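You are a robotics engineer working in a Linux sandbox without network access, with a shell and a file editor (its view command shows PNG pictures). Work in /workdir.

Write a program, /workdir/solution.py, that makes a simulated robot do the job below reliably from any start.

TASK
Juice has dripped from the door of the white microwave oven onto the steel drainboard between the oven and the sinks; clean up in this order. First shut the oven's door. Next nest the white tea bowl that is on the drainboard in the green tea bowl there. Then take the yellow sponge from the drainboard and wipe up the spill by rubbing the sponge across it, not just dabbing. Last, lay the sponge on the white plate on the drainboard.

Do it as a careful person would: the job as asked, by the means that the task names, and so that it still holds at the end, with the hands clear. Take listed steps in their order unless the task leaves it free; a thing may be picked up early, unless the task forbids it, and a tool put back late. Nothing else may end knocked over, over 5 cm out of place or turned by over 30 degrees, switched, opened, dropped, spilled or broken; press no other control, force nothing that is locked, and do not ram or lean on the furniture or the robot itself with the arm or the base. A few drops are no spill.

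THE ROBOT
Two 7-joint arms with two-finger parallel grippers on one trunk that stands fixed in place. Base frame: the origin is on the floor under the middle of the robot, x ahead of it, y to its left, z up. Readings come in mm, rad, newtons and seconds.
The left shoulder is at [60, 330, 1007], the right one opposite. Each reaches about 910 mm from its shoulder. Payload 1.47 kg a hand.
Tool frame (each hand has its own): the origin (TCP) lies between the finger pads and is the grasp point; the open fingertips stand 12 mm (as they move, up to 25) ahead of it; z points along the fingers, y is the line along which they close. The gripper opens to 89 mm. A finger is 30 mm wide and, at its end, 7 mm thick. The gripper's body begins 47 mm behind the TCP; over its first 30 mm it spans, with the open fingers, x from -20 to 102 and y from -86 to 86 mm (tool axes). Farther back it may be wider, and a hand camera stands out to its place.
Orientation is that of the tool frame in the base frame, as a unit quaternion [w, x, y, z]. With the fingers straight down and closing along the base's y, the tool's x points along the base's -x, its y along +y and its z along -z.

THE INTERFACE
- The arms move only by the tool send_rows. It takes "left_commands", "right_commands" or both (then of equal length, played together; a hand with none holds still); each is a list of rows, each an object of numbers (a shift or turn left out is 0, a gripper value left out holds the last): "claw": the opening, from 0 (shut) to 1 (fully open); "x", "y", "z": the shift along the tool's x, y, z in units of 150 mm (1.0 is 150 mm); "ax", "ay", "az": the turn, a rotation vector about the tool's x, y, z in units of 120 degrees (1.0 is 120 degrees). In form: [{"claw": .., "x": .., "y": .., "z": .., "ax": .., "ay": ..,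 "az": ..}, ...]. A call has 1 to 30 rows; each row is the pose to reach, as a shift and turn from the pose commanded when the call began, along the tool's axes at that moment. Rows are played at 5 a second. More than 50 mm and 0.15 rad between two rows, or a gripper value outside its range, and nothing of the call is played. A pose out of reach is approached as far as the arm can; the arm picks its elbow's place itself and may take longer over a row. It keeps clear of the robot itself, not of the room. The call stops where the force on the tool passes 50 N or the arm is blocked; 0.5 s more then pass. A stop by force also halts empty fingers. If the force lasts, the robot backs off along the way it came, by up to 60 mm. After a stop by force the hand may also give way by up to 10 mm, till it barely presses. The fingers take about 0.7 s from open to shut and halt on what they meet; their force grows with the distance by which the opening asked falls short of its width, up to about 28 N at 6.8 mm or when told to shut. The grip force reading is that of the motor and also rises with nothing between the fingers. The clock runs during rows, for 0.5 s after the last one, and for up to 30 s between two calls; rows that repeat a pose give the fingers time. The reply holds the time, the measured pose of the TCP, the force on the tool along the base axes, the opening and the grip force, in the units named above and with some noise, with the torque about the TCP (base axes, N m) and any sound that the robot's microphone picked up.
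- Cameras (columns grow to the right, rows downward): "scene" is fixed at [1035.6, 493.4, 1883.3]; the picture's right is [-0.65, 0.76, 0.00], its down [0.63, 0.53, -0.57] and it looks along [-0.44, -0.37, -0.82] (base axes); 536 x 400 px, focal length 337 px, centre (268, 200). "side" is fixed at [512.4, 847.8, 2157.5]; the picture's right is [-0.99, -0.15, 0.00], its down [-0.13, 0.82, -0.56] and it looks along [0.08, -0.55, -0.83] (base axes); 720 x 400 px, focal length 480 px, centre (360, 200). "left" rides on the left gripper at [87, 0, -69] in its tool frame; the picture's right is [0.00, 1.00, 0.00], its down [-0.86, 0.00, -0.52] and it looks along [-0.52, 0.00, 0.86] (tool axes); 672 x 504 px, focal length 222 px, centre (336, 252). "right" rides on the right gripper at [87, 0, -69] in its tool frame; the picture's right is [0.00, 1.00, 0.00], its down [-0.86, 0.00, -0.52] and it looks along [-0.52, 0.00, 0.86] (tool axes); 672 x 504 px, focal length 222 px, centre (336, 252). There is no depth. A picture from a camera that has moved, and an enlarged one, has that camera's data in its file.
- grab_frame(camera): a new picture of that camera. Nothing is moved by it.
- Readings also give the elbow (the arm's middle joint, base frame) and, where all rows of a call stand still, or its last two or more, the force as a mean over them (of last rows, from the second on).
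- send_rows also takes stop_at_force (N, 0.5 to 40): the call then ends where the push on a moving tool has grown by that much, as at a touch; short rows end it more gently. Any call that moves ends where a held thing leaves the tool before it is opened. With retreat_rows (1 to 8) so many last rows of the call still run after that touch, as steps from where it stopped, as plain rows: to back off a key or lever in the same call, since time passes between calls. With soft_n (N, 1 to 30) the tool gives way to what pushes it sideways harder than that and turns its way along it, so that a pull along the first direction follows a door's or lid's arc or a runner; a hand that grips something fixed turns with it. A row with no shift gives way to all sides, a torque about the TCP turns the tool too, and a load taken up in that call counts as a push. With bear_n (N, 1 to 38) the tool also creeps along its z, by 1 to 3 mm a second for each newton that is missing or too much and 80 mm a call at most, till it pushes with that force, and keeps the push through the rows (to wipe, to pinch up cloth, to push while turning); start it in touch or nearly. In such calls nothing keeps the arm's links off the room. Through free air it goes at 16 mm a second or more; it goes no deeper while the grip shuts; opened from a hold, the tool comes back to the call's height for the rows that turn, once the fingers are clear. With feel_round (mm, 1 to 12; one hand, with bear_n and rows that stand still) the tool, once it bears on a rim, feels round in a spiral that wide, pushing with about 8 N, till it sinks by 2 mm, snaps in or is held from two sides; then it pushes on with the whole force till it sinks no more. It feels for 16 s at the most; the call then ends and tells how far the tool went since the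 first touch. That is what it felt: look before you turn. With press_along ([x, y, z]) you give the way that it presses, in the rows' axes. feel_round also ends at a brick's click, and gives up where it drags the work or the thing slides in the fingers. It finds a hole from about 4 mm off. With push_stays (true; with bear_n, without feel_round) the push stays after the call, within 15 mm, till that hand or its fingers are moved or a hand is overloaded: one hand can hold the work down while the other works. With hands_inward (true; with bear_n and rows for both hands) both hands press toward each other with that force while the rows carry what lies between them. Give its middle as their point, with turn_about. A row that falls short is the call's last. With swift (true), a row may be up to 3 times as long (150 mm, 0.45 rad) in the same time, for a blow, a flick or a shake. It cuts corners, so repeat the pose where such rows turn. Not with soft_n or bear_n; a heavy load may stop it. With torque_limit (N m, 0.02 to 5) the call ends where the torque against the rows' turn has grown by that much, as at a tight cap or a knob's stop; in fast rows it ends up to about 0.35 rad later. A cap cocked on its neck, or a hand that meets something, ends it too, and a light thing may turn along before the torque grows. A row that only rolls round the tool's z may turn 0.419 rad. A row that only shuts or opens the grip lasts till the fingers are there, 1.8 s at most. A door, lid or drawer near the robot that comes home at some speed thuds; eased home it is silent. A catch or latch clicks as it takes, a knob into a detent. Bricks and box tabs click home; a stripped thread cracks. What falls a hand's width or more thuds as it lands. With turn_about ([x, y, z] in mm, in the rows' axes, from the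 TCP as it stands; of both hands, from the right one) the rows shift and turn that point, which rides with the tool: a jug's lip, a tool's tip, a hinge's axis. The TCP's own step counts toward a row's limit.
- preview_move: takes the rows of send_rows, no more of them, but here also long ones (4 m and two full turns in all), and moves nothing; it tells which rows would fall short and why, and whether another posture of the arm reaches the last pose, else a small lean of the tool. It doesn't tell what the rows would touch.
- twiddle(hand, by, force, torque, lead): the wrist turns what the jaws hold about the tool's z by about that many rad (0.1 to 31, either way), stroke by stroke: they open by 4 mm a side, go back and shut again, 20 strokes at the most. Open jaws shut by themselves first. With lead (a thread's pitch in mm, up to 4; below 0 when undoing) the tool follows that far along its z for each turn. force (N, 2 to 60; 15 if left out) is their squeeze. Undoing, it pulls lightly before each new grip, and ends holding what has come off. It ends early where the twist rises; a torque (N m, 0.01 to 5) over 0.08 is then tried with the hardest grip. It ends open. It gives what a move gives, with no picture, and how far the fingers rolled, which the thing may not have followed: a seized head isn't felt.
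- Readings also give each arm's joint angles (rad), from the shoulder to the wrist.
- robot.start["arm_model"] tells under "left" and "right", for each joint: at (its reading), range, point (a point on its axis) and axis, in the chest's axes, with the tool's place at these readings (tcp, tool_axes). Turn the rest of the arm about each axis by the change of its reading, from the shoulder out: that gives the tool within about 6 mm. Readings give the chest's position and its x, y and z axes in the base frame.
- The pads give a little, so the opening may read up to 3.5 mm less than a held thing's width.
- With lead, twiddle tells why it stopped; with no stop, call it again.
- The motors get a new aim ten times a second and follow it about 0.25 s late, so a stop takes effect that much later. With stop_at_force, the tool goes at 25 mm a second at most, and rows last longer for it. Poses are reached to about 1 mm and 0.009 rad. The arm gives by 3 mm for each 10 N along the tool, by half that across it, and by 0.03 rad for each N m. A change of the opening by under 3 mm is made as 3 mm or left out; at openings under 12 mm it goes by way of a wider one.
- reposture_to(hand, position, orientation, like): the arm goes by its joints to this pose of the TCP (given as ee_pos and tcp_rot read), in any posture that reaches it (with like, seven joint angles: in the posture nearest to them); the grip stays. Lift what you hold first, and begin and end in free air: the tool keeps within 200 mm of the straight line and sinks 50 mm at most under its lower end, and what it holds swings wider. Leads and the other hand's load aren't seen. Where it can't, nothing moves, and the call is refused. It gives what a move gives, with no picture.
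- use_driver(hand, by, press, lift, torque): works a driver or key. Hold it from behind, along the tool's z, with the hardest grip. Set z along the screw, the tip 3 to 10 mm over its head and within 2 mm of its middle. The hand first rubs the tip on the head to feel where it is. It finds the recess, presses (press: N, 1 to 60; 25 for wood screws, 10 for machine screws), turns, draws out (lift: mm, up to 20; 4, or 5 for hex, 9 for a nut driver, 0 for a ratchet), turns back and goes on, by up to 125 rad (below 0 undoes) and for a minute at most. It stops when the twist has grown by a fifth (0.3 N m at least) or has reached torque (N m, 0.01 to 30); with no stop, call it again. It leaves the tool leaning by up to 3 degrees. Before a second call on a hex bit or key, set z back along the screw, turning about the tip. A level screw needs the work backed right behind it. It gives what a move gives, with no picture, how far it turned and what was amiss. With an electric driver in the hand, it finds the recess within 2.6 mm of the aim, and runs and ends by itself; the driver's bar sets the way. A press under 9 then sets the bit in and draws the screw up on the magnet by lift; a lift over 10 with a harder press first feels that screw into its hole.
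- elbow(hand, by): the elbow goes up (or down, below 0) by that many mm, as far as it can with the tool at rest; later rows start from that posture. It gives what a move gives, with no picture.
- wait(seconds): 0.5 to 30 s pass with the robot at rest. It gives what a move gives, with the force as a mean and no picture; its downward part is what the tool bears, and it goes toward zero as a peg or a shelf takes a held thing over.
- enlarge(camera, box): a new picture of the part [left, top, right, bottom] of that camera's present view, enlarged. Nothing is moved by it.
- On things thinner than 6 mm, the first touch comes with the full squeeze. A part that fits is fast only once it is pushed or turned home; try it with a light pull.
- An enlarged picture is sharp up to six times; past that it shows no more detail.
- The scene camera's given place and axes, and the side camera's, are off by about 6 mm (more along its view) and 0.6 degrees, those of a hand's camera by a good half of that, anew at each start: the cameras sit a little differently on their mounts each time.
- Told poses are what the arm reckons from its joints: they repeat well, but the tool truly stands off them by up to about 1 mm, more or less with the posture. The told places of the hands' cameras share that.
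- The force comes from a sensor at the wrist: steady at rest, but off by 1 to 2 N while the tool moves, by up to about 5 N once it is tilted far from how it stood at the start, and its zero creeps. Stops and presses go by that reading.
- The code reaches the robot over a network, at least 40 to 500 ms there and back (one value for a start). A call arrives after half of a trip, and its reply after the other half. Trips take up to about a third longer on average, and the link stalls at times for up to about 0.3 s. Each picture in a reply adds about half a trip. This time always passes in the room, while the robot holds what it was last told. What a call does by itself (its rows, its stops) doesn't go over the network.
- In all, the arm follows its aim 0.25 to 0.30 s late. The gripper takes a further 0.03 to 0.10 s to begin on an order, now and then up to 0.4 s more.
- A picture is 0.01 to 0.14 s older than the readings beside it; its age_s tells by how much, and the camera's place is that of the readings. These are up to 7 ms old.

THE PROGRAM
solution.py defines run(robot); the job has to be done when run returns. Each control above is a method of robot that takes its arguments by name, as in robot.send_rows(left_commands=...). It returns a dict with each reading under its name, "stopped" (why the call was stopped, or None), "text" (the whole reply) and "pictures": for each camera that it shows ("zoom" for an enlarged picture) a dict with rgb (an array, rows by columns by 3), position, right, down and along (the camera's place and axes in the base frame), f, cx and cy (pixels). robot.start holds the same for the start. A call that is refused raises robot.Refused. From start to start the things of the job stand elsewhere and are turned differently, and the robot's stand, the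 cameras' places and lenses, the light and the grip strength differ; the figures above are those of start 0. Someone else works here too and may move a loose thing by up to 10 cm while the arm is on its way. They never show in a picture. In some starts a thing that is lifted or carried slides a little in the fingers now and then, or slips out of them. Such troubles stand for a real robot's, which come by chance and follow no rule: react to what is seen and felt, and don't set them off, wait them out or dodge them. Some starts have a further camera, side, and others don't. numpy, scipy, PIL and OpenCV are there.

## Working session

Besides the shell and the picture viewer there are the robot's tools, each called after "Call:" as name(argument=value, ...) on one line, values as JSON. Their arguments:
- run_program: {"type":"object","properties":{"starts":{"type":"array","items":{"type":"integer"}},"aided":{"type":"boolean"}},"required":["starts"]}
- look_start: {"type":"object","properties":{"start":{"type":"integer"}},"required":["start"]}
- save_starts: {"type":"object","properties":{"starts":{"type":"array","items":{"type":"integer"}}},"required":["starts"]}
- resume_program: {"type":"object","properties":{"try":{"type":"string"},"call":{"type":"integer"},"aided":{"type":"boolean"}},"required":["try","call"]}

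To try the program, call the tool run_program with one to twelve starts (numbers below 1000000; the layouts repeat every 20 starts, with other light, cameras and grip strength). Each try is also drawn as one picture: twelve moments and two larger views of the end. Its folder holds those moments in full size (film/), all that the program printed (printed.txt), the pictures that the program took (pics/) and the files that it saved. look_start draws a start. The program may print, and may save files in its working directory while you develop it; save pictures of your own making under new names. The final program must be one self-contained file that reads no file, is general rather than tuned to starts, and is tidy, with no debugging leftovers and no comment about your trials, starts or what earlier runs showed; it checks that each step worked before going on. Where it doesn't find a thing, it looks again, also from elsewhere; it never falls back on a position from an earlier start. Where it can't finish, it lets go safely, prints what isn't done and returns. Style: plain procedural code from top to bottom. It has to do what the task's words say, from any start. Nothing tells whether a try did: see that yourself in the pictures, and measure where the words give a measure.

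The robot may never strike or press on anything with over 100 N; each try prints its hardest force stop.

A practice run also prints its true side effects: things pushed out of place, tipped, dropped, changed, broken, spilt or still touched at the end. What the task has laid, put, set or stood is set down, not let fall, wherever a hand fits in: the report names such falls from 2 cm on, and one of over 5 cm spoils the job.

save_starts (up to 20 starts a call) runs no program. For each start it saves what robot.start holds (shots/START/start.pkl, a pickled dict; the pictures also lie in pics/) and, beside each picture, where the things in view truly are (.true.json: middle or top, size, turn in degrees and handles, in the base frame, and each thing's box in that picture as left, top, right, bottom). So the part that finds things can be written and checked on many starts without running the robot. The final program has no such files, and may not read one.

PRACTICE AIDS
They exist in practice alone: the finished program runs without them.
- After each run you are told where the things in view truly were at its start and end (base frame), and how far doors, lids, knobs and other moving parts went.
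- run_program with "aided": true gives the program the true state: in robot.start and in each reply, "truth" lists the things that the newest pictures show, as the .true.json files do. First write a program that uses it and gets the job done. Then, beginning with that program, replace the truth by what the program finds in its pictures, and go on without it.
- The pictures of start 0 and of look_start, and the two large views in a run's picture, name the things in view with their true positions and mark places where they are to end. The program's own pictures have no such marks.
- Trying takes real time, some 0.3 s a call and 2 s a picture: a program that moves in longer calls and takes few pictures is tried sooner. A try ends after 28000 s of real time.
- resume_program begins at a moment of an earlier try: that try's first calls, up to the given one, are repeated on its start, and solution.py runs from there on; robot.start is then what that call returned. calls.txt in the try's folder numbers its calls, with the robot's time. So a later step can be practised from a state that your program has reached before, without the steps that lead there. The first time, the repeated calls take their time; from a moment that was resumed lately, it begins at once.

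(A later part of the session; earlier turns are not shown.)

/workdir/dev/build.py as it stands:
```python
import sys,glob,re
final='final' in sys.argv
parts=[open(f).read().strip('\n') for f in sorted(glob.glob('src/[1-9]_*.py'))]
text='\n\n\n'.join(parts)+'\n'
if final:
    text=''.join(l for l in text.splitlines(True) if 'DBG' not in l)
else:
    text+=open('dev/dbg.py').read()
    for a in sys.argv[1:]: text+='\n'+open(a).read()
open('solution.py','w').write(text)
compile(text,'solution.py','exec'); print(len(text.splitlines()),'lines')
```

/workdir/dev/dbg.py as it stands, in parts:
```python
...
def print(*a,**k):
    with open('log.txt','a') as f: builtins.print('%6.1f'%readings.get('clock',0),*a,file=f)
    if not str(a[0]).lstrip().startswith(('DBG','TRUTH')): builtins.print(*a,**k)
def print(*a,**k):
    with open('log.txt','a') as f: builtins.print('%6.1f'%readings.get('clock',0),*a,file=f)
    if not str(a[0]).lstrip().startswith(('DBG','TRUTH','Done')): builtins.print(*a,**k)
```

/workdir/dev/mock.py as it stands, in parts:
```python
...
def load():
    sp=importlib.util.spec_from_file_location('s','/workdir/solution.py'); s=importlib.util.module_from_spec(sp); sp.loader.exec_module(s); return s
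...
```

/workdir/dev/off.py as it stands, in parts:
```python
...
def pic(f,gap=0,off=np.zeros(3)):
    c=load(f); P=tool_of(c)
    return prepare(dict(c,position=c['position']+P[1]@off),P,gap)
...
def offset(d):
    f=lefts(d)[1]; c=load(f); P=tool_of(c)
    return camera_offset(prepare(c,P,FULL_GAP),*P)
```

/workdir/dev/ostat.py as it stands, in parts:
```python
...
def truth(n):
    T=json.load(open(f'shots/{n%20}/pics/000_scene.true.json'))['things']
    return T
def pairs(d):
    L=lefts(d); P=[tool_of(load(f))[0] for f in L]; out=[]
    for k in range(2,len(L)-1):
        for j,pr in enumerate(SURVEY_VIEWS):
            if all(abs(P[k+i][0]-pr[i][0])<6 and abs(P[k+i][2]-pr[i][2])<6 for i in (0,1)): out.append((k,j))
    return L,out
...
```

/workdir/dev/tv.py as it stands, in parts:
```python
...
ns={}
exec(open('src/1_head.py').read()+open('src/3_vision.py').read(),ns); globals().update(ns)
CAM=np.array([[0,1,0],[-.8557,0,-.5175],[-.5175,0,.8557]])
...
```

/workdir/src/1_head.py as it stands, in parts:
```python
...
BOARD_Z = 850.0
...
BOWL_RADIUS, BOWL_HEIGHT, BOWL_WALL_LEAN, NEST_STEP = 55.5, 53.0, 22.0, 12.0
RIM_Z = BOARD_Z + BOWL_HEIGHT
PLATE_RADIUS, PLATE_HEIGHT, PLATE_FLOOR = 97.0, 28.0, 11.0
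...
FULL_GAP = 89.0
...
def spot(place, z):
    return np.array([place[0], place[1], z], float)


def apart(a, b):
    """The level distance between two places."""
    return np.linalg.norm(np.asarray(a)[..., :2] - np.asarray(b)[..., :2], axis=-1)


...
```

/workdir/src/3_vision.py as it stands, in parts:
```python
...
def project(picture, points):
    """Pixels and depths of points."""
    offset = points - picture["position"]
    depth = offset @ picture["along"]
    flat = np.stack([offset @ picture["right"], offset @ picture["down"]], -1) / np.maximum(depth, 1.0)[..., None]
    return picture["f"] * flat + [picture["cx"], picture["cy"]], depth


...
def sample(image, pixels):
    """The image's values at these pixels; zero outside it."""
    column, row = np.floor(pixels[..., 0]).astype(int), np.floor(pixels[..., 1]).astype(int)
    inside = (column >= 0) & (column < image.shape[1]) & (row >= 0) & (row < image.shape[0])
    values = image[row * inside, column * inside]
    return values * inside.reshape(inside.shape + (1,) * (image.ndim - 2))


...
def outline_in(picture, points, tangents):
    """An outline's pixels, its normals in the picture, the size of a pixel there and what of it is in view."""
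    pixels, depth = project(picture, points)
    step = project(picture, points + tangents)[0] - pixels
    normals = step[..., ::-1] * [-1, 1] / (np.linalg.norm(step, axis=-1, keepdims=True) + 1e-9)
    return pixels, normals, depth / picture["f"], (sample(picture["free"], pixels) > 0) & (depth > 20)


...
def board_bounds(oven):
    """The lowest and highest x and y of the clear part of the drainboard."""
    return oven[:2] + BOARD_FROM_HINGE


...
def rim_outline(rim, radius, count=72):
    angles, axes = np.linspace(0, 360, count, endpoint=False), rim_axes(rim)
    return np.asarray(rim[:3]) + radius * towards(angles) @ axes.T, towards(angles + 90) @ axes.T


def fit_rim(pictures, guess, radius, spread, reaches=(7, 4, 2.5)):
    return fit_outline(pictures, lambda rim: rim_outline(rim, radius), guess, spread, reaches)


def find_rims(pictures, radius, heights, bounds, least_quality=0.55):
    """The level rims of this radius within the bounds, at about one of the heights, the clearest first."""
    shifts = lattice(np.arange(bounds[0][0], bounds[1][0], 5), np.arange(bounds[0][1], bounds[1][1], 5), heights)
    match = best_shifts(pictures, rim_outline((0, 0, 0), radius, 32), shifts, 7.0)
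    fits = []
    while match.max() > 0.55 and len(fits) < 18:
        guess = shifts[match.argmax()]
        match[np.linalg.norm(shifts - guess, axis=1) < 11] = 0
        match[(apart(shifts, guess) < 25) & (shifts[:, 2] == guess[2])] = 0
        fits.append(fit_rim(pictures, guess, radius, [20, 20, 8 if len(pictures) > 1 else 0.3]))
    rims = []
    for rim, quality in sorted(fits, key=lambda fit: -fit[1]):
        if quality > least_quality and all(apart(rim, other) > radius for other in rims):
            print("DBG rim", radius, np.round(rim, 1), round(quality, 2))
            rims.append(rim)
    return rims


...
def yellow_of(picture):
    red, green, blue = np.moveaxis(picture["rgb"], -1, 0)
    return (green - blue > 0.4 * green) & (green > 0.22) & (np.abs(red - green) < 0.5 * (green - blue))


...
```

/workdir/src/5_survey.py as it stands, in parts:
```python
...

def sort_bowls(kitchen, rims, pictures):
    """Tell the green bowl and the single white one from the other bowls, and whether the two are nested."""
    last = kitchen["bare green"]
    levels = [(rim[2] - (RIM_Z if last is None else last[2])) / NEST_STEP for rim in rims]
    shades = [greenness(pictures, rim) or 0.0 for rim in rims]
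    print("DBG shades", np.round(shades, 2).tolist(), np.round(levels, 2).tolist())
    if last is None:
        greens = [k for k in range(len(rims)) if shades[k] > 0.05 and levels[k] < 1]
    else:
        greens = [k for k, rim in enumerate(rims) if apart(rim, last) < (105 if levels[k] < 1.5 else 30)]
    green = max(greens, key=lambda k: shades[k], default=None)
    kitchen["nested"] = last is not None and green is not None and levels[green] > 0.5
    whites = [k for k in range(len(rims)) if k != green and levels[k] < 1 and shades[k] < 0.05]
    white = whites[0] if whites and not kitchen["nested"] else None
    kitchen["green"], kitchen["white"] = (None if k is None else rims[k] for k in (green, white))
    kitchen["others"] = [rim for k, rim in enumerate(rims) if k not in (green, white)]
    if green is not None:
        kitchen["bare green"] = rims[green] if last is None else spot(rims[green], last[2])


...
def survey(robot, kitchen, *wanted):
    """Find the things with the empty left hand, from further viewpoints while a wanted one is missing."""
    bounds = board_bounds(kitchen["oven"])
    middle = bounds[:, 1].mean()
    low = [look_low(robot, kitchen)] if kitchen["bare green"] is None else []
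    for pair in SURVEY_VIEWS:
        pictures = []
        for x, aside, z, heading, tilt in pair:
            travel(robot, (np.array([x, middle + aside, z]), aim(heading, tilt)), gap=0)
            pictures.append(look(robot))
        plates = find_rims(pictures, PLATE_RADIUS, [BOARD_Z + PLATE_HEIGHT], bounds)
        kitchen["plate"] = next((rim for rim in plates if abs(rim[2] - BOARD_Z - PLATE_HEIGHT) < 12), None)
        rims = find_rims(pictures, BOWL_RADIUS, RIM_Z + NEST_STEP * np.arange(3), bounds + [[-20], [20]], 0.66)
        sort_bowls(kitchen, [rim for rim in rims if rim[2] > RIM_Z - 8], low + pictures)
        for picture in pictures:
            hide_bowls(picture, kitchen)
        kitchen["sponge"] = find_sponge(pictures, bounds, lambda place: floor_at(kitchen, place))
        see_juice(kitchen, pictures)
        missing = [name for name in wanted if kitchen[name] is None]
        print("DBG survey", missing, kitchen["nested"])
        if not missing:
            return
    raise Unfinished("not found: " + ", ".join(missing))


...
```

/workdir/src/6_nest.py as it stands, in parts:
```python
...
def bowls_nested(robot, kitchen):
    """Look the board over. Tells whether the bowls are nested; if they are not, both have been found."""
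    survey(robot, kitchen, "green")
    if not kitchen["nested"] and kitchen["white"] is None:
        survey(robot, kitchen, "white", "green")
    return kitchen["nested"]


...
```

```bash
cd /workdir && cat > dev/ostat2.py <<'EOF'
import pickle,numpy as np
np.set_printoptions(precision=2,suppress=True,linewidth=200,legacy='1.21')
R=pickle.load(open('dev/ostat.pkl','rb'))
ap=lambda a,b:np.hypot(*(np.array(a[:2])-b[:2]))
rows=[]
for s in R:
    bowls=[t['centre'] for t in s['T'] if t['name']=='tea bowl' and t['centre'][0]<950 and t['centre'][2]>870 and t['centre'][2]<880]
    sp=[t['centre'] for t in s['T'] if t['name']=='sponge']; pl=[t['centre'] for t in s['T'] if t['name']=='plate']
    stack=s['B'][1]*[1,0]+s['B'][0]*[0,1]+[-20,105]
    kept=[]
    for f in sorted(s['fits'],key=lambda f:-f['q']):
        if all(ap(f['r'],o['r'])>55.5 for o in kept): kept.append(f)
    for f in kept:
        r=f['r']
        kind='bowl' if any(ap(b,r)<15 for b in bowls) else 'stack' if ap(stack,r)<30 else 'sponge' if sp and ap(sp[0],r)<50 else 'plate' if pl and ap(pl[0],r)<100 else 'other'
        rows.append((kind,s['n'],s['k'],s['j'],r,f['q'],np.mean(f['sq']),min(f['sq']),f['L'],f['ch'],f['m']))
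for kind in ('bowl','stack','sponge','plate','other'):
    X=[r for r in rows if r[0]==kind]
    if not X: continue
    print(kind,len(X))
    for name,v in (('q',[x[5] for x in X]),('sq',[x[6] for x in X]),('minsq',[x[7] for x in X]),('z',[x[4][2] for x in X]),('L10',[x[8][0] for x in X]),('L50',[x[8][1] for x in X]),('ch50',[x[9][0] for x in X]),('ch90',[x[9][1] for x in X]),('m',[x[10] for x in X])):
        print('   ',name,np.percentile(v,[0,5,25,50,75,95,100]))
print()
for x in rows:
    if x[0] in('other','plate','sponge') and x[5]>0.5 and x[4][2]>890: print(*x[:4],np.round(x[4]),np.array(x[5:8]),x[8],x[9])
EOF
python3 dev/ostat2.py
```

```text
bowl 144
    q [0.67 0.71 0.77 0.8  0.83 0.87 0.91]
    sq [0.77 0.84 0.92 0.95 0.96 0.97 0.97]
    minsq [0.73 0.78 0.89 0.94 0.96 0.97 0.97]
    z [898.8  901.75 903.61 910.58 915.98 918.63 920.26]
    L10 [54.04 59.11 63.51 66.43 72.33 76.97 88.28]
    L50 [64.97 67.57 72.56 74.91 79.55 84.03 93.85]
    ch50 [1.67 1.77 2.09 2.4  2.66 3.06 3.23]
    ch90 [2.99 3.24 3.54 3.78 4.06 4.43 4.78]
    m [0.68 0.75 0.88 0.92 0.94 0.95 0.96]
stack 108
    q [0.63 0.65 0.75 0.78 0.83 0.87 0.91]
    sq [0.9  0.91 0.92 0.94 0.95 0.95 0.96]
    minsq [0.88 0.9  0.92 0.93 0.94 0.95 0.96]
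    z [923.07 924.62 926.46 928.   929.67 932.52 933.44]
    L10 [55.64 58.77 64.11 66.79 69.66 75.23 80.31]
    L50 [61.87 65.38 70.13 72.57 76.33 81.84 85.92]
    ch50 [2.23 2.46 2.71 2.87 3.05 3.37 3.45]
    ch90 [2.87 3.22 3.59 3.9  4.17 4.63 4.93]
    m [0.83 0.89 0.91 0.93 0.93 0.95 0.95]
sponge 50
    q [0.45 0.48 0.58 0.6  0.62 0.66 0.68]
    sq [0.56 0.58 0.62 0.63 0.65 0.67 0.68]
    minsq [0.51 0.54 0.58 0.6  0.62 0.65 0.66]
    z [882.01 883.36 885.55 887.24 889.49 899.91 907.79]
    L10 [32.1  33.4  36.61 38.2  40.61 44.01 47.35]
    L50 [66.88 71.17 74.91 77.8  80.98 88.02 89.29]
    ch50 [55.42 58.71 61.15 63.27 64.92 68.84 70.82]
    ch90 [57.02 62.06 64.42 66.62 68.88 71.04 72.9 ]
    m [0.55 0.56 0.57 0.59 0.61 0.66 0.7 ]
plate 28
    q [0.42 0.43 0.47 0.51 0.53 0.58 0.6 ]
    sq [0.47 0.48 0.51 0.53 0.57 0.59 0.6 ]
    minsq [0.2  0.25 0.46 0.48 0.52 0.55 0.56]
    z [892.93 894.94 899.31 915.39 922.79 927.92 929.31]
    L10 [21.41 22.93 44.51 50.29 56.16 64.45 67.29]
    L50 [62.32 64.49 68.67 70.67 72.95 80.04 81.13]
    ch50 [ 1.98  2.21 47.42 52.97 54.37 56.19 60.99]
    ch90 [ 4.14  4.42 55.8  58.28 60.48 62.84 63.03]
    m [0.55 0.55 0.56 0.57 0.59 0.62 0.65]
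other 29
    q [0.26 0.35 0.41 0.45 0.54 0.59 0.78]
    sq [0.45 0.48 0.55 0.56 0.58 0.61 0.93]
    minsq [0.09 0.11 0.16 0.19 0.21 0.26 0.89]
    z [905.91 906.25 915.26 921.27 923.72 926.98 930.27]
    L10 [16.09 17.   21.03 23.04 24.97 31.68 63.61]
    L50 [61.9  63.73 66.28 69.58 72.16 83.56 87.13]
    ch50 [1.81 1.93 2.08 2.22 2.42 2.6  2.64]
    ch90 [3.56 3.89 4.07 4.26 4.88 5.35 5.39]
    m [0.55 0.55 0.56 0.56 0.57 0.62 0.8 ]

other 100 3 0 [661. 582. 910.] [0.53 0.55 0.14] [21.03 67.25] [1.94 3.56]
plate 101 16 0 [585. 376. 896.] [0.53 0.56 0.53] [52.39 68.45] [53.64 61.13]
other 102 16 0 [656. 475. 915.] [0.56 0.58 0.19] [23.53 70.97] [1.98 4.02]
plate 102 16 0 [675. 310. 920.] [0.54 0.52 0.47] [52.38 68.69] [46.76 60.28]
sponge 103 10 0 [859. 257. 897.] [0.6  0.63 0.58] [47.35 80.56] [64.19 66.73]
plate 103 16 0 [613. 312. 918.] [0.56 0.58 0.55] [60.05 76.26] [53.42 59.9 ]
plate 103 16 0 [653. 417. 915.] [0.52 0.58 0.24] [25.96 70.61] [2.23 4.71]
sponge 105 10 0 [866. 314. 898.] [0.58 0.58 0.55] [36.88 73.71] [59.65 64.71]
plate 105 17 0 [624. 354. 911.] [0.52 0.52 0.49] [58.67 67.16] [53.15 60.94]
sponge 107 3 0 [862. 411. 894.] [0.6  0.6  0.51] [41.42 79.68] [65.15 66.99]
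sponge 107 10 0 [863. 413. 897.] [0.59 0.57 0.52] [39.16 77.17] [63.29 65.82]
other 107 10 0 [655. 573. 917.] [0.53 0.55 0.18] [23.14 71.59] [2.64 4.33]
other 108 3 0 [656. 476. 915.] [0.56 0.61 0.27] [16.09 64.68] [2.05 3.99]
other 108 10 0 [655. 476. 915.] [0.56 0.59 0.21] [18.98 64.47] [2.04 4.25]
plate 108 16 0 [648. 337. 895.] [0.6  0.6  0.53] [43.39 62.32] [50.69 54.  ]
other 108 16 0 [656. 477. 914.] [0.59 0.6  0.24] [17.77 61.9 ] [2.2  4.25]
other 109 19 0 [652. 524. 914.] [0.54 0.53 0.1 ] [21.44 65.79] [2.17 4.06]
plate 109 19 0 [592. 391. 897.] [0.52 0.53 0.52] [43.1  68.31] [54.5  57.25]
other 115 3 0 [664. 534. 906.] [0.53 0.58 0.2 ] [16.88 66.62] [1.81 3.9 ]
plate 116 16 0 [596. 307. 896.] [0.52 0.54 0.52] [41.26 63.06] [51.05 53.26]
other 119 3 0 [661. 536. 906.] [0.53 0.56 0.19] [20.27 64.35] [2.07 4.24]
sponge 119 10 0 [860. 362. 900.] [0.58 0.6  0.6 ] [34.74 78.66] [63.24 66.16]
plate 119 17 0 [627. 376. 908.] [0.53 0.58 0.56] [48.83 69.13] [47.47 56.98]
other 82 3 0 [656. 475. 918.] [0.55 0.56 0.16] [22.96 78.25] [2.4  4.95]
sponge 85 3 0 [860. 311. 907.] [0.64 0.64 0.62] [36.77 74.84] [62.09 63.7 ]
other 94 9 0 [693. 182. 906.] [0.78 0.93 0.89] [63.61 73.41] [2.48 4.88]
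sponge 94 17 0 [860. 408. 908.] [0.61 0.62 0.58] [40.01 80.95] [64.94 68.95]
plate 210 16 0 [604. 405. 901.] [0.52 0.51 0.47] [48.19 71.83] [55.7  57.97]
other 211 10 0 [656. 480. 912.] [0.54 0.53 0.09] [22.82 69.58] [2.17 4.07]
other 212 10 0 [658. 530. 915.] [0.57 0.57 0.21] [17.19 64.24] [2.42 4.32]
sponge 212 10 0 [864. 361. 897.] [0.5  0.59 0.55] [33.51 71.71] [58.52 62.41]
plate 212 16 0 [607. 416. 899.] [0.54 0.55 0.49] [44.89 68.94] [53.87 55.49]
plate 213 18 0 [588. 257. 928.] [0.53 0.55 0.54] [49.11 70.95] [54.59 56.75]
plate 214 17 0 [617. 393. 916.] [0.5  0.51 0.45] [56.93 81.13] [52.8  62.81]
plate 215 17 0 [612. 397. 895.] [0.58 0.57 0.54] [49.04 72.39] [56.35 60.87]
plate 216 16 0 [600. 309. 893.] [0.58 0.59 0.53] [47.66 72.04] [55.89 60.34]
sponge 217 3 0 [863. 360. 896.] [0.66 0.66 0.62] [36.56 75.13] [61.38 64.34]
plate 218 16 0 [690. 327. 926.] [0.51 0.52 0.49] [54.59 70.54] [47.26 60.05]
sponge 217 3 0 [865. 361. 900.] [0.54 0.61 0.58] [32.1  72.97] [59.89 64.32]
```

```bash
cd /workdir && cat > dev/ostat3.py <<'EOF'
import pickle,numpy as np
np.set_printoptions(precision=2,suppress=True,linewidth=200,legacy='1.21')
R=pickle.load(open('dev/ostat.pkl','rb'))
ap=lambda a,b:np.hypot(*(np.array(a[:2])-b[:2]))
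keys={'q':lambda f:f['q'],'sq':lambda f:np.mean(f['sq']),'both':lambda f:f['q']+np.mean(f['sq'])}
out={k:[] for k in keys}; first={}
for s in R:
    bowls=sorted([t['centre'] for t in s['T'] if t['name']=='tea bowl' and t['centre'][0]<950 and 870<t['centre'][2]<880])
    g=bowls[-1]
    F=[f for f in s['fits'] if ap(g,f['r'])<25]
    if not F: print('none',s['n'],s['k']); continue
    for name,key in keys.items():
        b=max(F,key=key)
        if s['k']==3: first[s['d'],name]=b['r'][2]; out[name].append((s['n'],3,b['r'][2]-903,ap(g,b['r']),key(b)))
        else: out[name].append((s['n'],s['k'],b['r'][2]-first[s['d'],name],ap(g,b['r']),key(b)))
    if s['n']==217 and s['k']>3: print(s['k'],[(np.round(f['r']),round(f['q'],2),np.round(f['sq'],2)) for f in sorted(F,key=keys['q'])[::-1][:4]])
for name,X in out.items():
    X=np.array(X); a=X[X[:,1]==3]; b=X[X[:,1]!=3]
    print(name,'first z',np.percentile(a[:,2],[0,5,50,95,100]),'later dz',np.sort(b[:,2])[[0,1,2,3,4,5,6,-3,-2,-1]],'xy',np.percentile(X[:,3],[50,95,100]))
    print('    low',b[b[:,2]<9][:,:3].tolist())
EOF
python3 dev/ostat3.py
```

```text
10 [(array([845., 224., 914.]), 0.68, array([0.94, 0.96])), (array([845., 224., 913.]), 0.68, array([0.94, 0.96])), (array([845., 224., 914.]), 0.68, array([0.94, 0.96]))]
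12 [(array([844., 224., 914.]), 0.67, array([0.96, 0.93])), (array([844., 224., 914.]), 0.66, array([0.96, 0.93])), (array([845., 224., 914.]), 0.66, array([0.95, 0.93])), (array([867., 214., 900.]), 0.4, array([0.48, 0.61]))]
14 [(array([842., 223., 917.]), 0.71, array([0.92, 0.79])), (array([842., 223., 917.]), 0.7, array([0.93, 0.79])), (array([844., 223., 916.]), 0.7, array([0.92, 0.79]))]
16 [(array([845., 224., 916.]), 0.7, array([0.94, 0.79])), (array([844., 225., 917.]), 0.7, array([0.94, 0.79])), (array([843., 225., 917.]), 0.68, array([0.93, 0.79]))]
18 [(array([844., 223., 915.]), 0.68, array([0.95, 0.94])), (array([844., 223., 915.]), 0.68, array([0.95, 0.94])), (array([845., 224., 915.]), 0.68, array([0.95, 0.94])), (array([840., 223., 901.]), 0.66, array([0.69, 0.74]))]
20 [(array([844., 224., 914.]), 0.68, array([0.95, 0.95])), (array([844., 224., 915.]), 0.68, array([0.95, 0.95])), (array([845., 224., 914.]), 0.68, array([0.94, 0.95]))]
22 [(array([844., 223., 915.]), 0.71, array([0.92, 0.84])), (array([843., 223., 916.]), 0.7, array([0.92, 0.84])), (array([842., 223., 917.]), 0.7, array([0.93, 0.84]))]
24 [(array([846., 225., 915.]), 0.71, array([0.94, 0.8 ])), (array([844., 224., 916.]), 0.7, array([0.93, 0.79])), (array([843., 224., 917.]), 0.7, array([0.93, 0.79]))]
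10 [(array([845., 224., 914.]), 0.68, array([0.94, 0.96])), (array([844., 224., 914.]), 0.68, array([0.94, 0.96])), (array([845., 224., 914.]), 0.68, array([0.94, 0.96]))]
16 [(array([843., 224., 915.]), 0.69, array([0.95, 0.96])), (array([844., 224., 915.]), 0.69, array([0.94, 0.96])), (array([843., 224., 915.]), 0.69, array([0.94, 0.96]))]
q first z [-2.87 -0.89  0.97  5.03 10.  ] later dz [-0.04  0.28  0.63  1.23  1.49  1.98  2.08 13.71 15.47 15.48] xy [3.59 6.64 7.96]
    low [[82.0, 8.0, 0.2795271496542], [94.0, 9.0, -0.03987593511794785], [217.0, 10.0, 0.6266661348058733], [217.0, 12.0, 1.2310617844633498], [217.0, 14.0, 3.890865733631813], [217.0, 16.0, 3.027125729674026], [217.0, 18.0, 2.082824858864683], [217.0, 20.0, 1.4940551633097812], [217.0, 22.0, 2.4722779878586607], [217.0, 24.0, 1.9780664554253917]]
sq first z [-2.87 -0.98  1.12  4.93  5.28] later dz [ 0.14  0.28  9.45 10.03 10.12 10.4  10.41 13.76 14.06 18.38] xy [3.54 6.76 9.23]
    low [[82.0, 8.0, 0.14495572334863027], [94.0, 9.0, 0.2792992854392651]]
both first z [-2.87 -0.89  0.97  4.84  5.3 ] later dz [-0.04  0.28  9.45  9.87  9.92 10.29 10.56 13.58 15.47 15.48] xy [3.54 6.59 7.96]
    low [[82.0, 8.0, 0.2795271496542], [94.0, 9.0, -0.03987593511794785]]
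```

```bash
cd /workdir && cat src/7_sponge.py && python3 - <<'EOF'
import pickle,numpy as np
np.set_printoptions(precision=2,suppress=True,linewidth=200,legacy='1.21')
R=pickle.load(open('dev/ostat.pkl','rb'))
ap=lambda a,b:np.hypot(*(np.array(a[:2])-b[:2]))
key=lambda f:(f['q']+np.mean(f['sq']))/2
T=[];F=[];Y=[]
for s in R:
    bowls=[t['centre'] for t in s['T'] if t['name']=='tea bowl' and t['centre'][0]<950 and 870<t['centre'][2]<880]
    stack=s['B'][1]*[1,0]+s['B'][0]*[0,1]+[-20,105]
    kept=[]
    for f in sorted(s['fits'],key=key)[::-1]:
        if all(ap(f['r'],o['r'])>55.5 for o in kept): kept.append(f)
    for f in kept:
        (T if any(ap(b,f['r'])<15 for b in bowls) or ap(stack,f['r'])<30 else Y if f['ch'][0]>20 else F).append(key(f))
print(np.sort(T)[:12],np.sort(F)[-8:],np.sort(Y)[-8:])
EOF
```

```text
# ---------------------------------------------------------------- steps 3 and 4: the sponge

def nib_pose(place, heading, tilt, gap):
    """The pose that has the fingertips' lower corners on either side of this place."""
    axes = aim(heading, tilt)
    return place - axes @ [-15, 0, fingertip(gap)], axes


def sponge_heading(sponge):
    """The heading of the sponge's length, the way that points away from the shoulder."""
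    radial = heading_of(sponge[0] - LEFT_SHOULDER)
    return radial + (heading_of(sponge[1][:, 0]) - radial + 90) % 180 - 90


def room_and_reach(kitchen, target, gap, besides):
    """The lesser of the room round the hand and the reach to spare; below zero the pose is not to be had."""
    return np.minimum(clearance(kitchen, points_at(target, hand_shape(gap)), besides) - 6, reach_to_spare(target) + 6)


def sponge_grip(kitchen, centre, heading):
    """The merit and the tilt of the best grip across a sponge that lies here with its length along the heading."""
    floor = floor_at(kitchen, centre)
    besides = ("sponge", "plate") if floor > BOARD_Z else ("sponge",)
    choices = []
    for tilt in (40, 45, 35, 50, 30):
        target = nib_pose(spot(centre, floor + NIB_ABOVE_FLOOR), heading, tilt, SQUEEZE_GAP)
        choices.append((min(room_and_reach(kitchen, target, FULL_GAP, besides), 12) - 0.2 * abs(tilt - 40), tilt))
    return max(choices)


def plan_turn(kitchen):
    """How to slide and turn the sponge under the fingertips so that it can be gripped: its two presses."""
    centre, axes = kitchen["sponge"]
    radial, heading = heading_of(centre - LEFT_SHOULDER), sponge_heading(kitchen["sponge"])
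    top = spot(centre, 2 * centre[2] - floor_at(kitchen, centre))
    plans = []
    for back, aside, goal in lattice([0, 25, 50], [-25, 0, 25], [-30, -15, 0, 15, 30]):
        shift = aside * towards(radial + 90) - back * towards(radial)
        twist = (radial + goal - heading + 90) % 180 - 90
        if abs(twist) > 75:
            continue
        presses = [(top + shift * part, radial + twist * (part - 0.5)) for part in (0, 0.5, 1)]
        hands = [nib_pose(*press, PRESS_TILT, PRESS_GAP) for press in presses]
        swept = [sponge_corners(centre + shift * part, spin(twist * part) @ axes) for part in (0.5, 1)]
        merit = min(sponge_grip(kitchen, centre + shift, radial + goal)[0],
                    clearance(kitchen, np.vstack(swept), ("sponge",)) - 4,
                    *(room_and_reach(kitchen, hand, PRESS_GAP, ("sponge",)) for hand in hands))
        plans.append((merit - 0.03 * np.linalg.norm(shift) - 0.05 * abs(goal), presses[0], presses[2]))
    print("DBG turn", max(plans, key=lambda plan: plan[0]))
    return max(plans, key=lambda plan: plan[0])[1:]


def turn_sponge(robot, kitchen, first, last):
    """Press lightly on the sponge with spread fingertips, and take it along."""
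    start, end = (nib_pose(*press, PRESS_TILT, PRESS_GAP) for press in (first, last))
    go(robot, "left", (spot(start[0], pose("left")[0][2]), start[1]), shifted(start, 22 * UP), gap=PRESS_GAP, step=20)
    move(robot, "left", shifted(start, -8 * UP), step=3, stop_at_force=6)
    move(robot, "left", (spot(end[0], pose("left")[0][2]), end[1]), step=6, turn=3.5)
    go(robot, "left", shifted(pose("left"), 30 * UP), step=10)
    centre, axes = kitchen["sponge"]
    kitchen["sponge"] = spot(last[0], centre[2]), spin(last[1] - first[1]) @ axes


def holds_sponge():
    return readings["left_grasp_force"] > 1.5 and readings["left_finger_gap"] > 15


def see_sponge(robot, kitchen):
    """Find the sponge anew from where the hand is, and keep that. Gives how far it moved, or None."""
    picture = look(robot)
    hide_bowls(picture, kitchen)
    seen = find_sponge([picture], board_bounds(kitchen["oven"]), lambda place: floor_at(kitchen, place))
    if seen is None:
        return None
    last, kitchen["sponge"] = kitchen["sponge"], seen
    return apart(seen[0], last[0]) + 40 * np.linalg.norm(np.cross(seen[1][:, 0], last[1][:, 0]))


def take_sponge(robot, kitchen):
    """Grip the sponge across its width and lift it; turn it first if need be. Gives the hand's tilt, or None."""
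    for _ in range(6):
        centre, heading = kitchen["sponge"][0], sponge_heading(kitchen["sponge"])
        merit, tilt = sponge_grip(kitchen, centre, heading)
        print("DBG take", centre, heading, merit, tilt)
        if merit < 0:
            heading, tilt = plan_turn(kitchen)[0][1], PRESS_TILT
        for back, z in ((65 if merit < 0 else 20, RIM_Z + 32), (110, RIM_Z + 110)):
            travel(robot, nib_pose(spot(centre - back * towards(heading), z), heading, tilt, FULL_GAP), FULL_GAP)
            moved = see_sponge(robot, kitchen)
            if moved is not None:
                break
        else:
            return None
        if moved < 20 and merit < 0:
            turn_sponge(robot, kitchen, *plan_turn(kitchen))
        elif moved < 20:
            centre, heading = kitchen["sponge"][0], sponge_heading(kitchen["sponge"])
            grip = nib_pose(spot(centre, floor_at(kitchen, centre) + NIB_ABOVE_FLOOR), heading, tilt, SQUEEZE_GAP)
            go(robot, "left", (spot(grip[0], pose("left")[0][2]), grip[1]), shifted(grip, 50 * UP), step=20)
            if move(robot, "left", grip, step=8, stop_at_force=5):
                return None
            set_gap(robot, SQUEEZE_GAP)
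            if holds_sponge():
                move(robot, "left", shifted(grip, CARRY_RISE * UP), step=8)
            kitchen["sponge"] = None
            return tilt if holds_sponge() else None
    return None


def sponge_shape(tilt):
    """Points on the outside of the gripper and the held sponge, in the tool frame."""
    position, axes = nib_pose(NIB_ABOVE_FLOOR * UP, 0, tilt, SQUEEZE_GAP)
    block = lattice(np.linspace(-0.5, 0.5, 4), [-0.5, 0, 0.5], [0, 1]) * SPONGE_SIZE
    return np.vstack([hand_shape(SQUEEZE_GAP), (block - position) @ axes])


def plan_stroke(kitchen, juice, tilt):
    """The sideways stroke that sweeps the most of the juice: its ends, its heading and what it leaves. Or None."""
    middle, shape = spot(juice.mean(0), BOARD_Z + NIB_ABOVE_FLOOR - 4), sponge_shape(tilt)
    radial, best_merit, best = heading_of(middle - LEFT_SHOULDER), 0, None
    for heading in radial + np.arange(-30, 31, 15):
        ahead, aside = towards(heading), towards(heading + 90)
        depth, width = (juice - middle) @ ahead, (juice - middle) @ aside
        offsets = np.arange(width.min() - 50, width.max() + 55, 5)
        for lane in np.arange(depth.min() - 30, depth.max() + 35, 5):
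            places = middle + lane * ahead + offsets[:, None] * aside
            target = nib_pose(places, heading, tilt, SQUEEZE_GAP)
            passable = (clearance(kitchen, points_at(target, shape)) > 7) & (reach_to_spare(target) > 0)
            runs, count = ndimage.label(passable)
            for run in range(1, count + 1):
                low, high = offsets[runs == run][[0, -1]]
                swept = (np.abs(depth - lane) < 36) & (width > low - 18) & (width < high + 18)
                if high - low < 40 or not swept.any():
                    continue
                merit = swept.sum() * (1 - 0.002 * abs(heading - radial) - 0.002 * abs(depth[swept].mean() - lane))
                if merit > best_merit:
                    ends = np.clip([width[swept].min() - 32, width[swept].max() + 32], low, high)
                    best_merit, best = merit, (middle + lane * ahead + ends[:, None] * aside, heading, juice[~swept])
    return best


def rub(robot, kitchen, ends, heading, tilt):
    """Press the sponge on the board and rub it there and back."""
    targets = [nib_pose(end, heading, tilt, SQUEEZE_GAP) for end in ends]
    near, far = sorted(targets, key=lambda target: apart(target[0], pose("left")[0]))
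    if carry(robot, kitchen, sponge_shape(tilt), shifted(near, 20 * UP)) or not holds_sponge():
        return
    move(robot, "left", shifted(near, -2 * UP), step=3, stop_at_force=8)
    print("DBG rub", ends, heading, pose("left")[0] - near[0], force("left"))
    down = (pose("left")[0][2] - near[0][2]) * UP
    move(robot, "left", shifted(far, down), shifted(near, down), step=10)
    print("DBG rubbed", force("left"), readings["left_grasp_force"])
    move(robot, "left", shifted(pose("left"), 20 * UP), step=10)


def check_juice(robot, kitchen, tilt):
    """Look past the held sponge at where the spill was, from more than one side if glare hides some of it."""
    middle, shape = spot(kitchen["spill"].mean(0), BOARD_Z + NIB_ABOVE_FLOOR), sponge_shape(tilt)
    radial, pictures = heading_of(middle - LEFT_SHOULDER), []
    for rise, turn in lattice([CARRY_RISE + 10, 85], [0, -25, 25]):
        target = nib_pose(middle - 150 * towards(radial + turn) + rise * UP, radial + turn, tilt, SQUEEZE_GAP)
        if clearance(kitchen, points_at(target, shape)) > 12 and reach_to_spare(target) > 0:
            if carry(robot, kitchen, shape, target) and not holds_sponge():
                return
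            pictures.append(look(robot))
            if see_juice(kitchen, pictures) > 0.95:
                return


def wipe(robot, kitchen, tilt):
    """Rub the held sponge across the juice till none shows. Tells whether the sponge is still held."""
    for _ in range(4):
        juice = kitchen["juice"]
        for _ in range(5):
            stroke = plan_stroke(kitchen, juice, tilt) if len(juice) else None
            if stroke is None:
                break
            ends, heading, juice = stroke
            rub(robot, kitchen, ends, heading, tilt)
            if not holds_sponge():
                return False
        check_juice(robot, kitchen, tilt)
        if not holds_sponge() or not len(kitchen["juice"]):
            break
    return holds_sponge()


def over_plate(kitchen, tilt):
    """The pose that has the held sponge over the middle of the plate, with room below to open the fingers."""
    def merit(heading):
        room = room_and_reach(kitchen, nib_pose(place, heading, tilt, SQUEEZE_GAP), FULL_GAP, ("plate",))
        return min(room, 20) - 0.1 * abs(heading - radial)

    place = spot(kitchen["plate"], BOARD_Z + PLATE_FLOOR + NIB_ABOVE_FLOOR)
    radial = heading_of(place - LEFT_SHOULDER)
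    laid = nib_pose(place, max(radial + np.arange(-45, 46, 15), key=merit), tilt, SQUEEZE_GAP)
    return shifted(laid, (PLATE_HEIGHT - PLATE_FLOOR + CARRY_RISE) * UP)


def bring_to_plate(robot, kitchen, tilt):
    """Bring the held sponge over the plate, wherever that is seen now."""
    for _ in range(4):
        over = over_plate(kitchen, tilt)
        for back, rise in ((30, 0), (130, 90)):
            view = shifted(over, rise * UP - back * spot(over[1][:, 2], 0))
            if carry(robot, kitchen, sponge_shape(tilt), view) and not holds_sponge():
                return
            picture = look(robot)
            hide_sponge(picture)
            moved = see_rim(picture, kitchen, "plate")
            if moved is not None:
                break
        if moved is None or moved < 20:
            break
    carry(robot, kitchen, sponge_shape(tilt), over_plate(kitchen, tilt))


def release_sponge(robot, kitchen):
    """Lower the sponge till it lies, if it is held, and let go of it."""
    if holds_sponge():
        position, axes = pose("left")
        nib = position + axes @ [-15, 0, fingertip(SQUEEZE_GAP)]
        lower(robot, position[2] - nib[2] + floor_at(kitchen, nib) + NIB_ABOVE_FLOOR - 7)
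        print("DBG laid", pose("left")[0] - position + nib, force("left"))
    set_gap(robot, max(80, readings["left_finger_gap"]))
    go(robot, "left", shifted(pose("left"), 45 * UP), step=15)


def sponge_on_plate(kitchen):
    if kitchen["sponge"] is None or kitchen["plate"] is None:
        return False
    return apart(kitchen["sponge"][0], kitchen["plate"]) < 30


def wipe_and_lay(robot, kitchen):
    if any(kitchen[name] is None for name in ("sponge", "plate", "spill")):
        survey(robot, kitchen, "sponge", "plate", "spill")
    for _ in range(8):
        tilt = take_sponge(robot, kitchen)
        if tilt is not None and wipe(robot, kitchen, tilt):
            bring_to_plate(robot, kitchen, tilt)
        release_sponge(robot, kitchen)
        survey(robot, kitchen, "sponge", "plate")
        if sponge_on_plate(kitchen) and not len(kitchen["juice"]):
            return
    raise Unfinished("the sponge could not be brought to the juice and then to the plate")
[0.77 0.77 0.77 0.77 0.78 0.78 0.78 0.78 0.78 0.78 0.78 0.78] [0.56 0.56 0.57 0.57 0.57 0.59 0.6  0.86] [0.64 0.65 0.65 0.66 0.66 0.66 0.67 0.68]
```

```bash
cd /workdir && python3 - <<'EOF'
def sub(f,a,b):
    s=open(f).read(); assert s.count(a)==1,(f,a); open(f,'w').write(s.replace(a,b))
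sub('src/3_vision.py','''def find_rims(pictures, radius, heights, bounds, least_quality=0.55):
''','''def fit_level_rim(pictures, guess, radius):
    """A level rim and its quality. One picture cannot tell its height; of several, each is also judged alone."""
    if len(pictures) == 1:
        return fit_rim(pictures, guess, radius, [20, 20, 0.3])
    rim, together = fit_rim(pictures, guess, radius, [20, 20, 8])
    alone = [fit_rim([picture], rim, radius, [2, 2, 2], (2.5, 2.5))[1] for picture in pictures]
    in_view = [outline_in(picture, *rim_outline(rim, radius))[3].sum() + 0.01 for picture in pictures]
    return rim, (together + np.average(alone, weights=in_view)) / 2


def find_rims(pictures, radius, heights, bounds, least_quality=0.55):
''')
sub('src/3_vision.py','''        fits.append(fit_rim(pictures, guess, radius, [20, 20, 8 if len(pictures) > 1 else 0.3]))
''','''        fits.append(fit_level_rim(pictures, guess, radius))
''')
sub('src/5_survey.py','''def sort_bowls(kitchen, rims, pictures):
''','''def find_bowls(pictures, bounds):
    """The rims of the bowls and stacks on the board; the sponge's outline does not count as one."""
    rims = find_rims(pictures, BOWL_RADIUS, RIM_Z + NEST_STEP * np.arange(3), bounds + [[-20], [20]], 0.68)
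    yellow = [np.mean([sample(yellow_of(picture), project(picture, rim_outline(rim, 25)[0])[0])
                       for picture in pictures]) for rim in rims]
    return [rim for rim, share in zip(rims, yellow) if rim[2] > RIM_Z - 8 and share < 0.3]


def sort_bowls(kitchen, rims, pictures):
''')
sub('src/5_survey.py','''    kitchen["nested"] = last is not None and green is not None and levels[green] > 0.5
    whites = [k for k in range(len(rims)) if k != green and levels[k] < 1 and shades[k] < 0.05]
    white = whites[0] if whites and not kitchen["nested"] else None
''','''    white = next((k for k in range(len(rims)) if k != green and levels[k] < 1 and shades[k] < 0.05), None)
    kitchen["nested"] = last is not None and white is None and green is not None and levels[green] > 0.5
''')
sub('src/5_survey.py','''        kitchen["bare green"] = rims[green] if last is None else spot(rims[green], last[2])
''','''        bare_z = np.clip(rims[green][2], RIM_Z - 4, RIM_Z + 4) if last is None else last[2]
        kitchen["bare green"] = spot(rims[green], bare_z)
''')
sub('src/5_survey.py','''        rims = find_rims(pictures, BOWL_RADIUS, RIM_Z + NEST_STEP * np.arange(3), bounds + [[-20], [20]], 0.66)
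        sort_bowls(kitchen, [rim for rim in rims if rim[2] > RIM_Z - 8], low + pictures)
''','''        sort_bowls(kitchen, find_bowls(pictures, bounds), low + pictures)
''')
sub('src/5_survey.py','''        missing = [name for name in wanted if kitchen[name] is None]
''','''        missing = [name for name in wanted if kitchen[name] is None and not (name == "white" and kitchen["nested"])]
''')
sub('src/6_nest.py','''    survey(robot, kitchen, "green")
    if not kitchen["nested"] and kitchen["white"] is None:
        survey(robot, kitchen, "white", "green")
    return kitchen["nested"]
''','''    survey(robot, kitchen, "white", "green")
    return kitchen["nested"]
''')
EOF
cat > dev/osurvey.py <<'EOF'
exec(open('dev/ostat.py').read().split("def work")[0])
def work(d):
    n=int(d.split('start')[-1]); T=truth(n)
    piv=np.array([t for t in T if t['name']=='microwave door'][0]['pivot'])
    B=board_bounds(piv); off=offset(d)
    if off is None: off=np.zeros(3)
    L,pp=pairs(d); out=[]
    K=dict.fromkeys(("oven","white","green","bare green","plate","sponge","spill","juice")); K.update(others=[],nested=False,oven=piv)
    bowls=sorted([t['centre'] for t in T if t['name']=='tea bowl' and t['centre'][0]<950 and 870<t['centre'][2]<880]); pl=[t['centre'] for t in T if t['name']=='plate'][0]
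    for k,j in pp:
        ps=[pic(L[k],0,off),pic(L[k+1],0,off)]
        low=[pic(L[2],FULL_GAP,off)] if K['bare green'] is None else []
        plates=find_rims(ps,PLATE_RADIUS,[BOARD_Z+PLATE_HEIGHT],B)
        K['plate']=next((r for r in plates if abs(r[2]-BOARD_Z-PLATE_HEIGHT)<12),None)
        sort_bowls(K,find_bowls(ps,B),low+ps)
        e=lambda r,t:'-' if r is None else '%d'%apart(r,t)
        out.append('%s g%s/%s w%s p%s o%d'%('N' if K['nested'] else 'b',e(K['green'],bowls[-1]),'-' if K['green'] is None else '%.1f'%((K['green'][2]-K['bare green'][2])/12),e(K['white'],bowls[0]),e(K['plate'],pl),len(K['others'])))
    return '%4d '%n+' | '.join(out)
if __name__=='__main__':
    ds=sorted(sum([glob.glob(a) for a in sys.argv[1:]],[]))
    with Pool(2) as p: print('\n'.join(p.map(work,ds)))
EOF
time python3 dev/osurvey.py 'runs/01[56]_*' 'runs/02[0-5]_*'
```

```text
 100 b g3/0.0 w2 p1 o1 | N g2/1.1 w- p1 o1 | N g2/1.1 w- p1 o1
 101 b g7/0.0 w4 p1 o1 | N g4/0.8 w- p2 o1 | N g5/0.8 w- p2 o1
 102 b g1/0.0 w2 p1 o1 | N g1/1.0 w- p1 o1 | N g0/1.0 w- p1 o1
 103 b g5/0.0 w4 p3 o1 | N g4/1.0 w- p3 o1 | N g3/1.0 w- p3 o1
 104 b g3/0.1 w3 p0 o1 | N g2/1.1 w- p0 o1 | N g2/1.1 w- p0 o1
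 105 b g4/0.0 w1 p2 o1 | N g1/0.9 w- p2 o1 | N g1/0.9 w- p2 o1
 106 b g2/0.0 w1 p1 o1 | N g2/1.3 w- p0 o1 | N g2/1.3 w- p1 o1
 107 b g4/0.0 w1 p2 o1 | N g2/1.1 w- p2 o1 | N g1/1.0 w- p2 o1
 108 b g5/0.0 w2 p1 o1 | N g2/0.9 w- p1 o1 | N g3/0.9 w- p2 o1
 109 b g2/0.0 w1 p1 o1 | N g3/1.0 w- p1 o1 | N g1/0.9 w- p1 o1
 110 b g3/0.0 w1 p1 o1 | N g3/1.1 w- p1 o1
 111 b g4/0.0 w2 p2 o1 | N g4/0.9 w- p2 o1 | N g5/1.0 w- p2 o1
 112 b g6/0.0 w2 p1 o1 | N g7/1.0 w- p1 o1 | N g6/1.1 w- p0 o1
 113 b g1/0.0 w3 p3 o1 | N g3/1.0 w- p2 o1 | N g3/1.0 w- p3 o1
 114 b g5/0.0 w1 p0 o1 | N g5/1.0 w- p0 o1 | N g5/0.9 w- p0 o1
 115 b g3/0.0 w1 p2 o1 | N g4/1.0 w- p2 o1 | N g4/0.9 w- p2 o1
 116 b g5/0.0 w4 p3 o1 | N g3/0.9 w- p3 o1 | N g4/0.9 w- p3 o1
 117 b g1/0.0 w1 p2 o1 | N g1/1.0 w- p2 o1 | N g2/0.8 w- p1 o1
 118 b g3/0.0 w3 p1 o1 | N g4/1.1 w- p2 o1 | N g4/1.1 w- p2 o1
 119 b g3/0.0 w0 p2 o1 | N g4/1.0 w- p2 o1 | N g4/1.0 w- p2 o1
  67 b g6/0.0 w1 p3 o1 | N g5/1.1 w- p3 o1
  76 b g5/0.0 w4 p1 o1 | N g5/1.0 w- p1 o1
  81 b g2/0.1 w1 p3 o1 | N g1/1.0 w- p4 o1
  64 b g0/0.0 w3 p3 o1 | b g12/0.1 w- p3 o1 | b g12/0.1 w- p2 o1 | b g13/-0.1 w204 p3 o1 | b g14/-0.0 w203 p3 o1 | N g17/1.1 w- p3 o1 | N g18/1.0 w- p3 o1 | N g17/1.0 w- p2 o1
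  70 b g2/0.0 w1 p1 o1 | N g2/1.2 w- p1 o1 | N g2/1.2 w- p1 o1
  77 b g3/0.0 w0 p0 o1 | b g48/-0.0 w- p0 o1 | b g47/0.1 w- p2 o1 | b g47/-0.1 w- p0 o1 | b g48/0.1 w- p0 o1 | b g48/0.0 w- p0 o1
  88 b g4/0.0 w1 p2 o1 | b g4/0.0 w41 p2 o1 | N g3/1.0 w- p2 o1 | N g2/1.0 w- p1 o1 | N g2/1.0 w- p2 o1
  70 b g2/0.0 w1 p1 o1 | b g1/-0.0 w- p1 o1 | b g1/0.0 w- p1 o1 | b g1/0.0 w- p2 o1 | b g1/-0.2 w- p2 o1
  77 b g2/0.0 w0 p0 o1 | b g10/-0.0 w167 p0 o1 | N g9/1.0 w- p0 o1
  82 b g2/0.0 w2 p0 o1 | b g3/0.0 w2 p0 o1 | N g1/0.9 w- p1 o1
  85 b g2/0.1 w2 p2 o1 | N g3/1.0 w- p1 o1
  93 b g3/0.0 w1 p2 o1 | N g4/1.0 w- p2 o1
  94 b g3/0.1 w1 p3 o1 | b g3/0.1 w115 p3 o1 | N g3/1.1 w- p3 o1
 210 b g3/0.0 w1 p3 o1 | N g3/1.0 w- p3 o1 | N g3/1.0 w- p3 o1
 211 b g1/0.0 w2 p0 o1 | N g2/1.0 w- p0 o1 | N g1/0.9 w- p0 o1
 212 b g2/0.0 w1 p2 o1 | N g2/1.0 w- p3 o1 | N g3/1.1 w- p2 o1
 213 b g5/0.0 w1 p1 o1 | N g6/1.0 w- p1 o1 | N g7/1.1 w- p1 o1
 214 b g4/0.0 w0 p1 o1 | N g5/1.0 w- p1 o1 | N g4/1.0 w- p1 o1
 215 b g5/0.0 w1 p0 o1 | N g6/1.0 w- p0 o1 | N g6/1.0 w- p0 o1
 216 b g4/0.0 w2 p1 o1 | N g3/0.9 w- p1 o1 | N g4/0.9 w- p1 o1
 217 b g2/0.0 w3 p3 o1 | N g2/0.9 w- p3 o1 | N g2/1.0 w- p3 o1 | N g3/1.1 w- p5 o1 | N g2/1.1 w- p3 o1 | N g3/1.0 w- p3 o1 | N g2/1.0 w- p2 o1 | N g3/1.1 w- p5 o1 | N g0/1.0 w- p3 o1
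 218 b g0/0.0 w3 p1 o1 | N g1/1.0 w- p2 o1 | N g1/1.1 w- p2 o1
 219 b g4/0.0 w1 p3 o1 | N g4/1.1 w- p2 o1 | N g4/1.0 w- p3 o1
 217 b g2/0.0 w3 p3 o1 | N g2/0.9 w- p3 o1 | N g3/1.1 w- p3 o1
real	1m37.984s
user	2m58.065s
sys	0m1.131s
```

```bash
cd /workdir && python3 dev/build.py final && python3 dev/lint.py; awk 'length>120' solution.py; grep -n "DBG\|truth\|open(" solution.py; cp solution.py dev/final_v3.py; diff dev/final_v2.py dev/final_v3.py
```

```text
1286 lines
undefined set()
[]
517a518,527
> def fit_level_rim(pictures, guess, radius):
>     """A level rim and its quality. One picture cannot tell its height; of several, each is also judged alone."""
>     if len(pictures) == 1:
>         return fit_rim(pictures, guess, radius, [20, 20, 0.3])
>     rim, together = fit_rim(pictures, guess, radius, [20, 20, 8])
>     alone = [fit_rim([picture], rim, radius, [2, 2, 2], (2.5, 2.5))[1] for picture in pictures]
>     in_view = [outline_in(picture, *rim_outline(rim, radius))[3].sum() + 0.01 for picture in pictures]
>     return rim, (together + np.average(alone, weights=in_view)) / 2
> 
> 
527c537
<         fits.append(fit_rim(pictures, guess, radius, [20, 20, 8 if len(pictures) > 1 else 0.3]))
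---
>         fits.append(fit_level_rim(pictures, guess, radius))
714a725,732
> def find_bowls(pictures, bounds):
>     """The rims of the bowls and stacks on the board; the sponge's outline does not count as one."""
>     rims = find_rims(pictures, BOWL_RADIUS, RIM_Z + NEST_STEP * np.arange(3), bounds + [[-20], [20]], 0.68)
>     yellow = [np.mean([sample(yellow_of(picture), project(picture, rim_outline(rim, 25)[0])[0])
>                        for picture in pictures]) for rim in rims]
>     return [rim for rim, share in zip(rims, yellow) if rim[2] > RIM_Z - 8 and share < 0.3]
> 
> 
725,727c743,744
<     kitchen["nested"] = last is not None and green is not None and levels[green] > 0.5
<     whites = [k for k in range(len(rims)) if k != green and levels[k] < 1 and shades[k] < 0.05]
<     white = whites[0] if whites and not kitchen["nested"] else None
---
>     white = next((k for k in range(len(rims)) if k != green and levels[k] < 1 and shades[k] < 0.05), None)
>     kitchen["nested"] = last is not None and white is None and green is not None and levels[green] > 0.5
731c748,749
<         kitchen["bare green"] = rims[green] if last is None else spot(rims[green], last[2])
---
>         bare_z = np.clip(rims[green][2], RIM_Z - 4, RIM_Z + 4) if last is None else last[2]
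>         kitchen["bare green"] = spot(rims[green], bare_z)
784,785c802
<         rims = find_rims(pictures, BOWL_RADIUS, RIM_Z + NEST_STEP * np.arange(3), bounds + [[-20], [20]], 0.66)
<         sort_bowls(kitchen, [rim for rim in rims if rim[2] > RIM_Z - 8], low + pictures)
---
>         sort_bowls(kitchen, find_bowls(pictures, bounds), low + pictures)
790c807
<         missing = [name for name in wanted if kitchen[name] is None]
---
>         missing = [name for name in wanted if kitchen[name] is None and not (name == "white" and kitchen["nested"])]
970,972c987
<     survey(robot, kitchen, "green")
<     if not kitchen["nested"] and kitchen["white"] is None:
<         survey(robot, kitchen, "white", "green")
---
>     survey(robot, kitchen, "white", "green")
```

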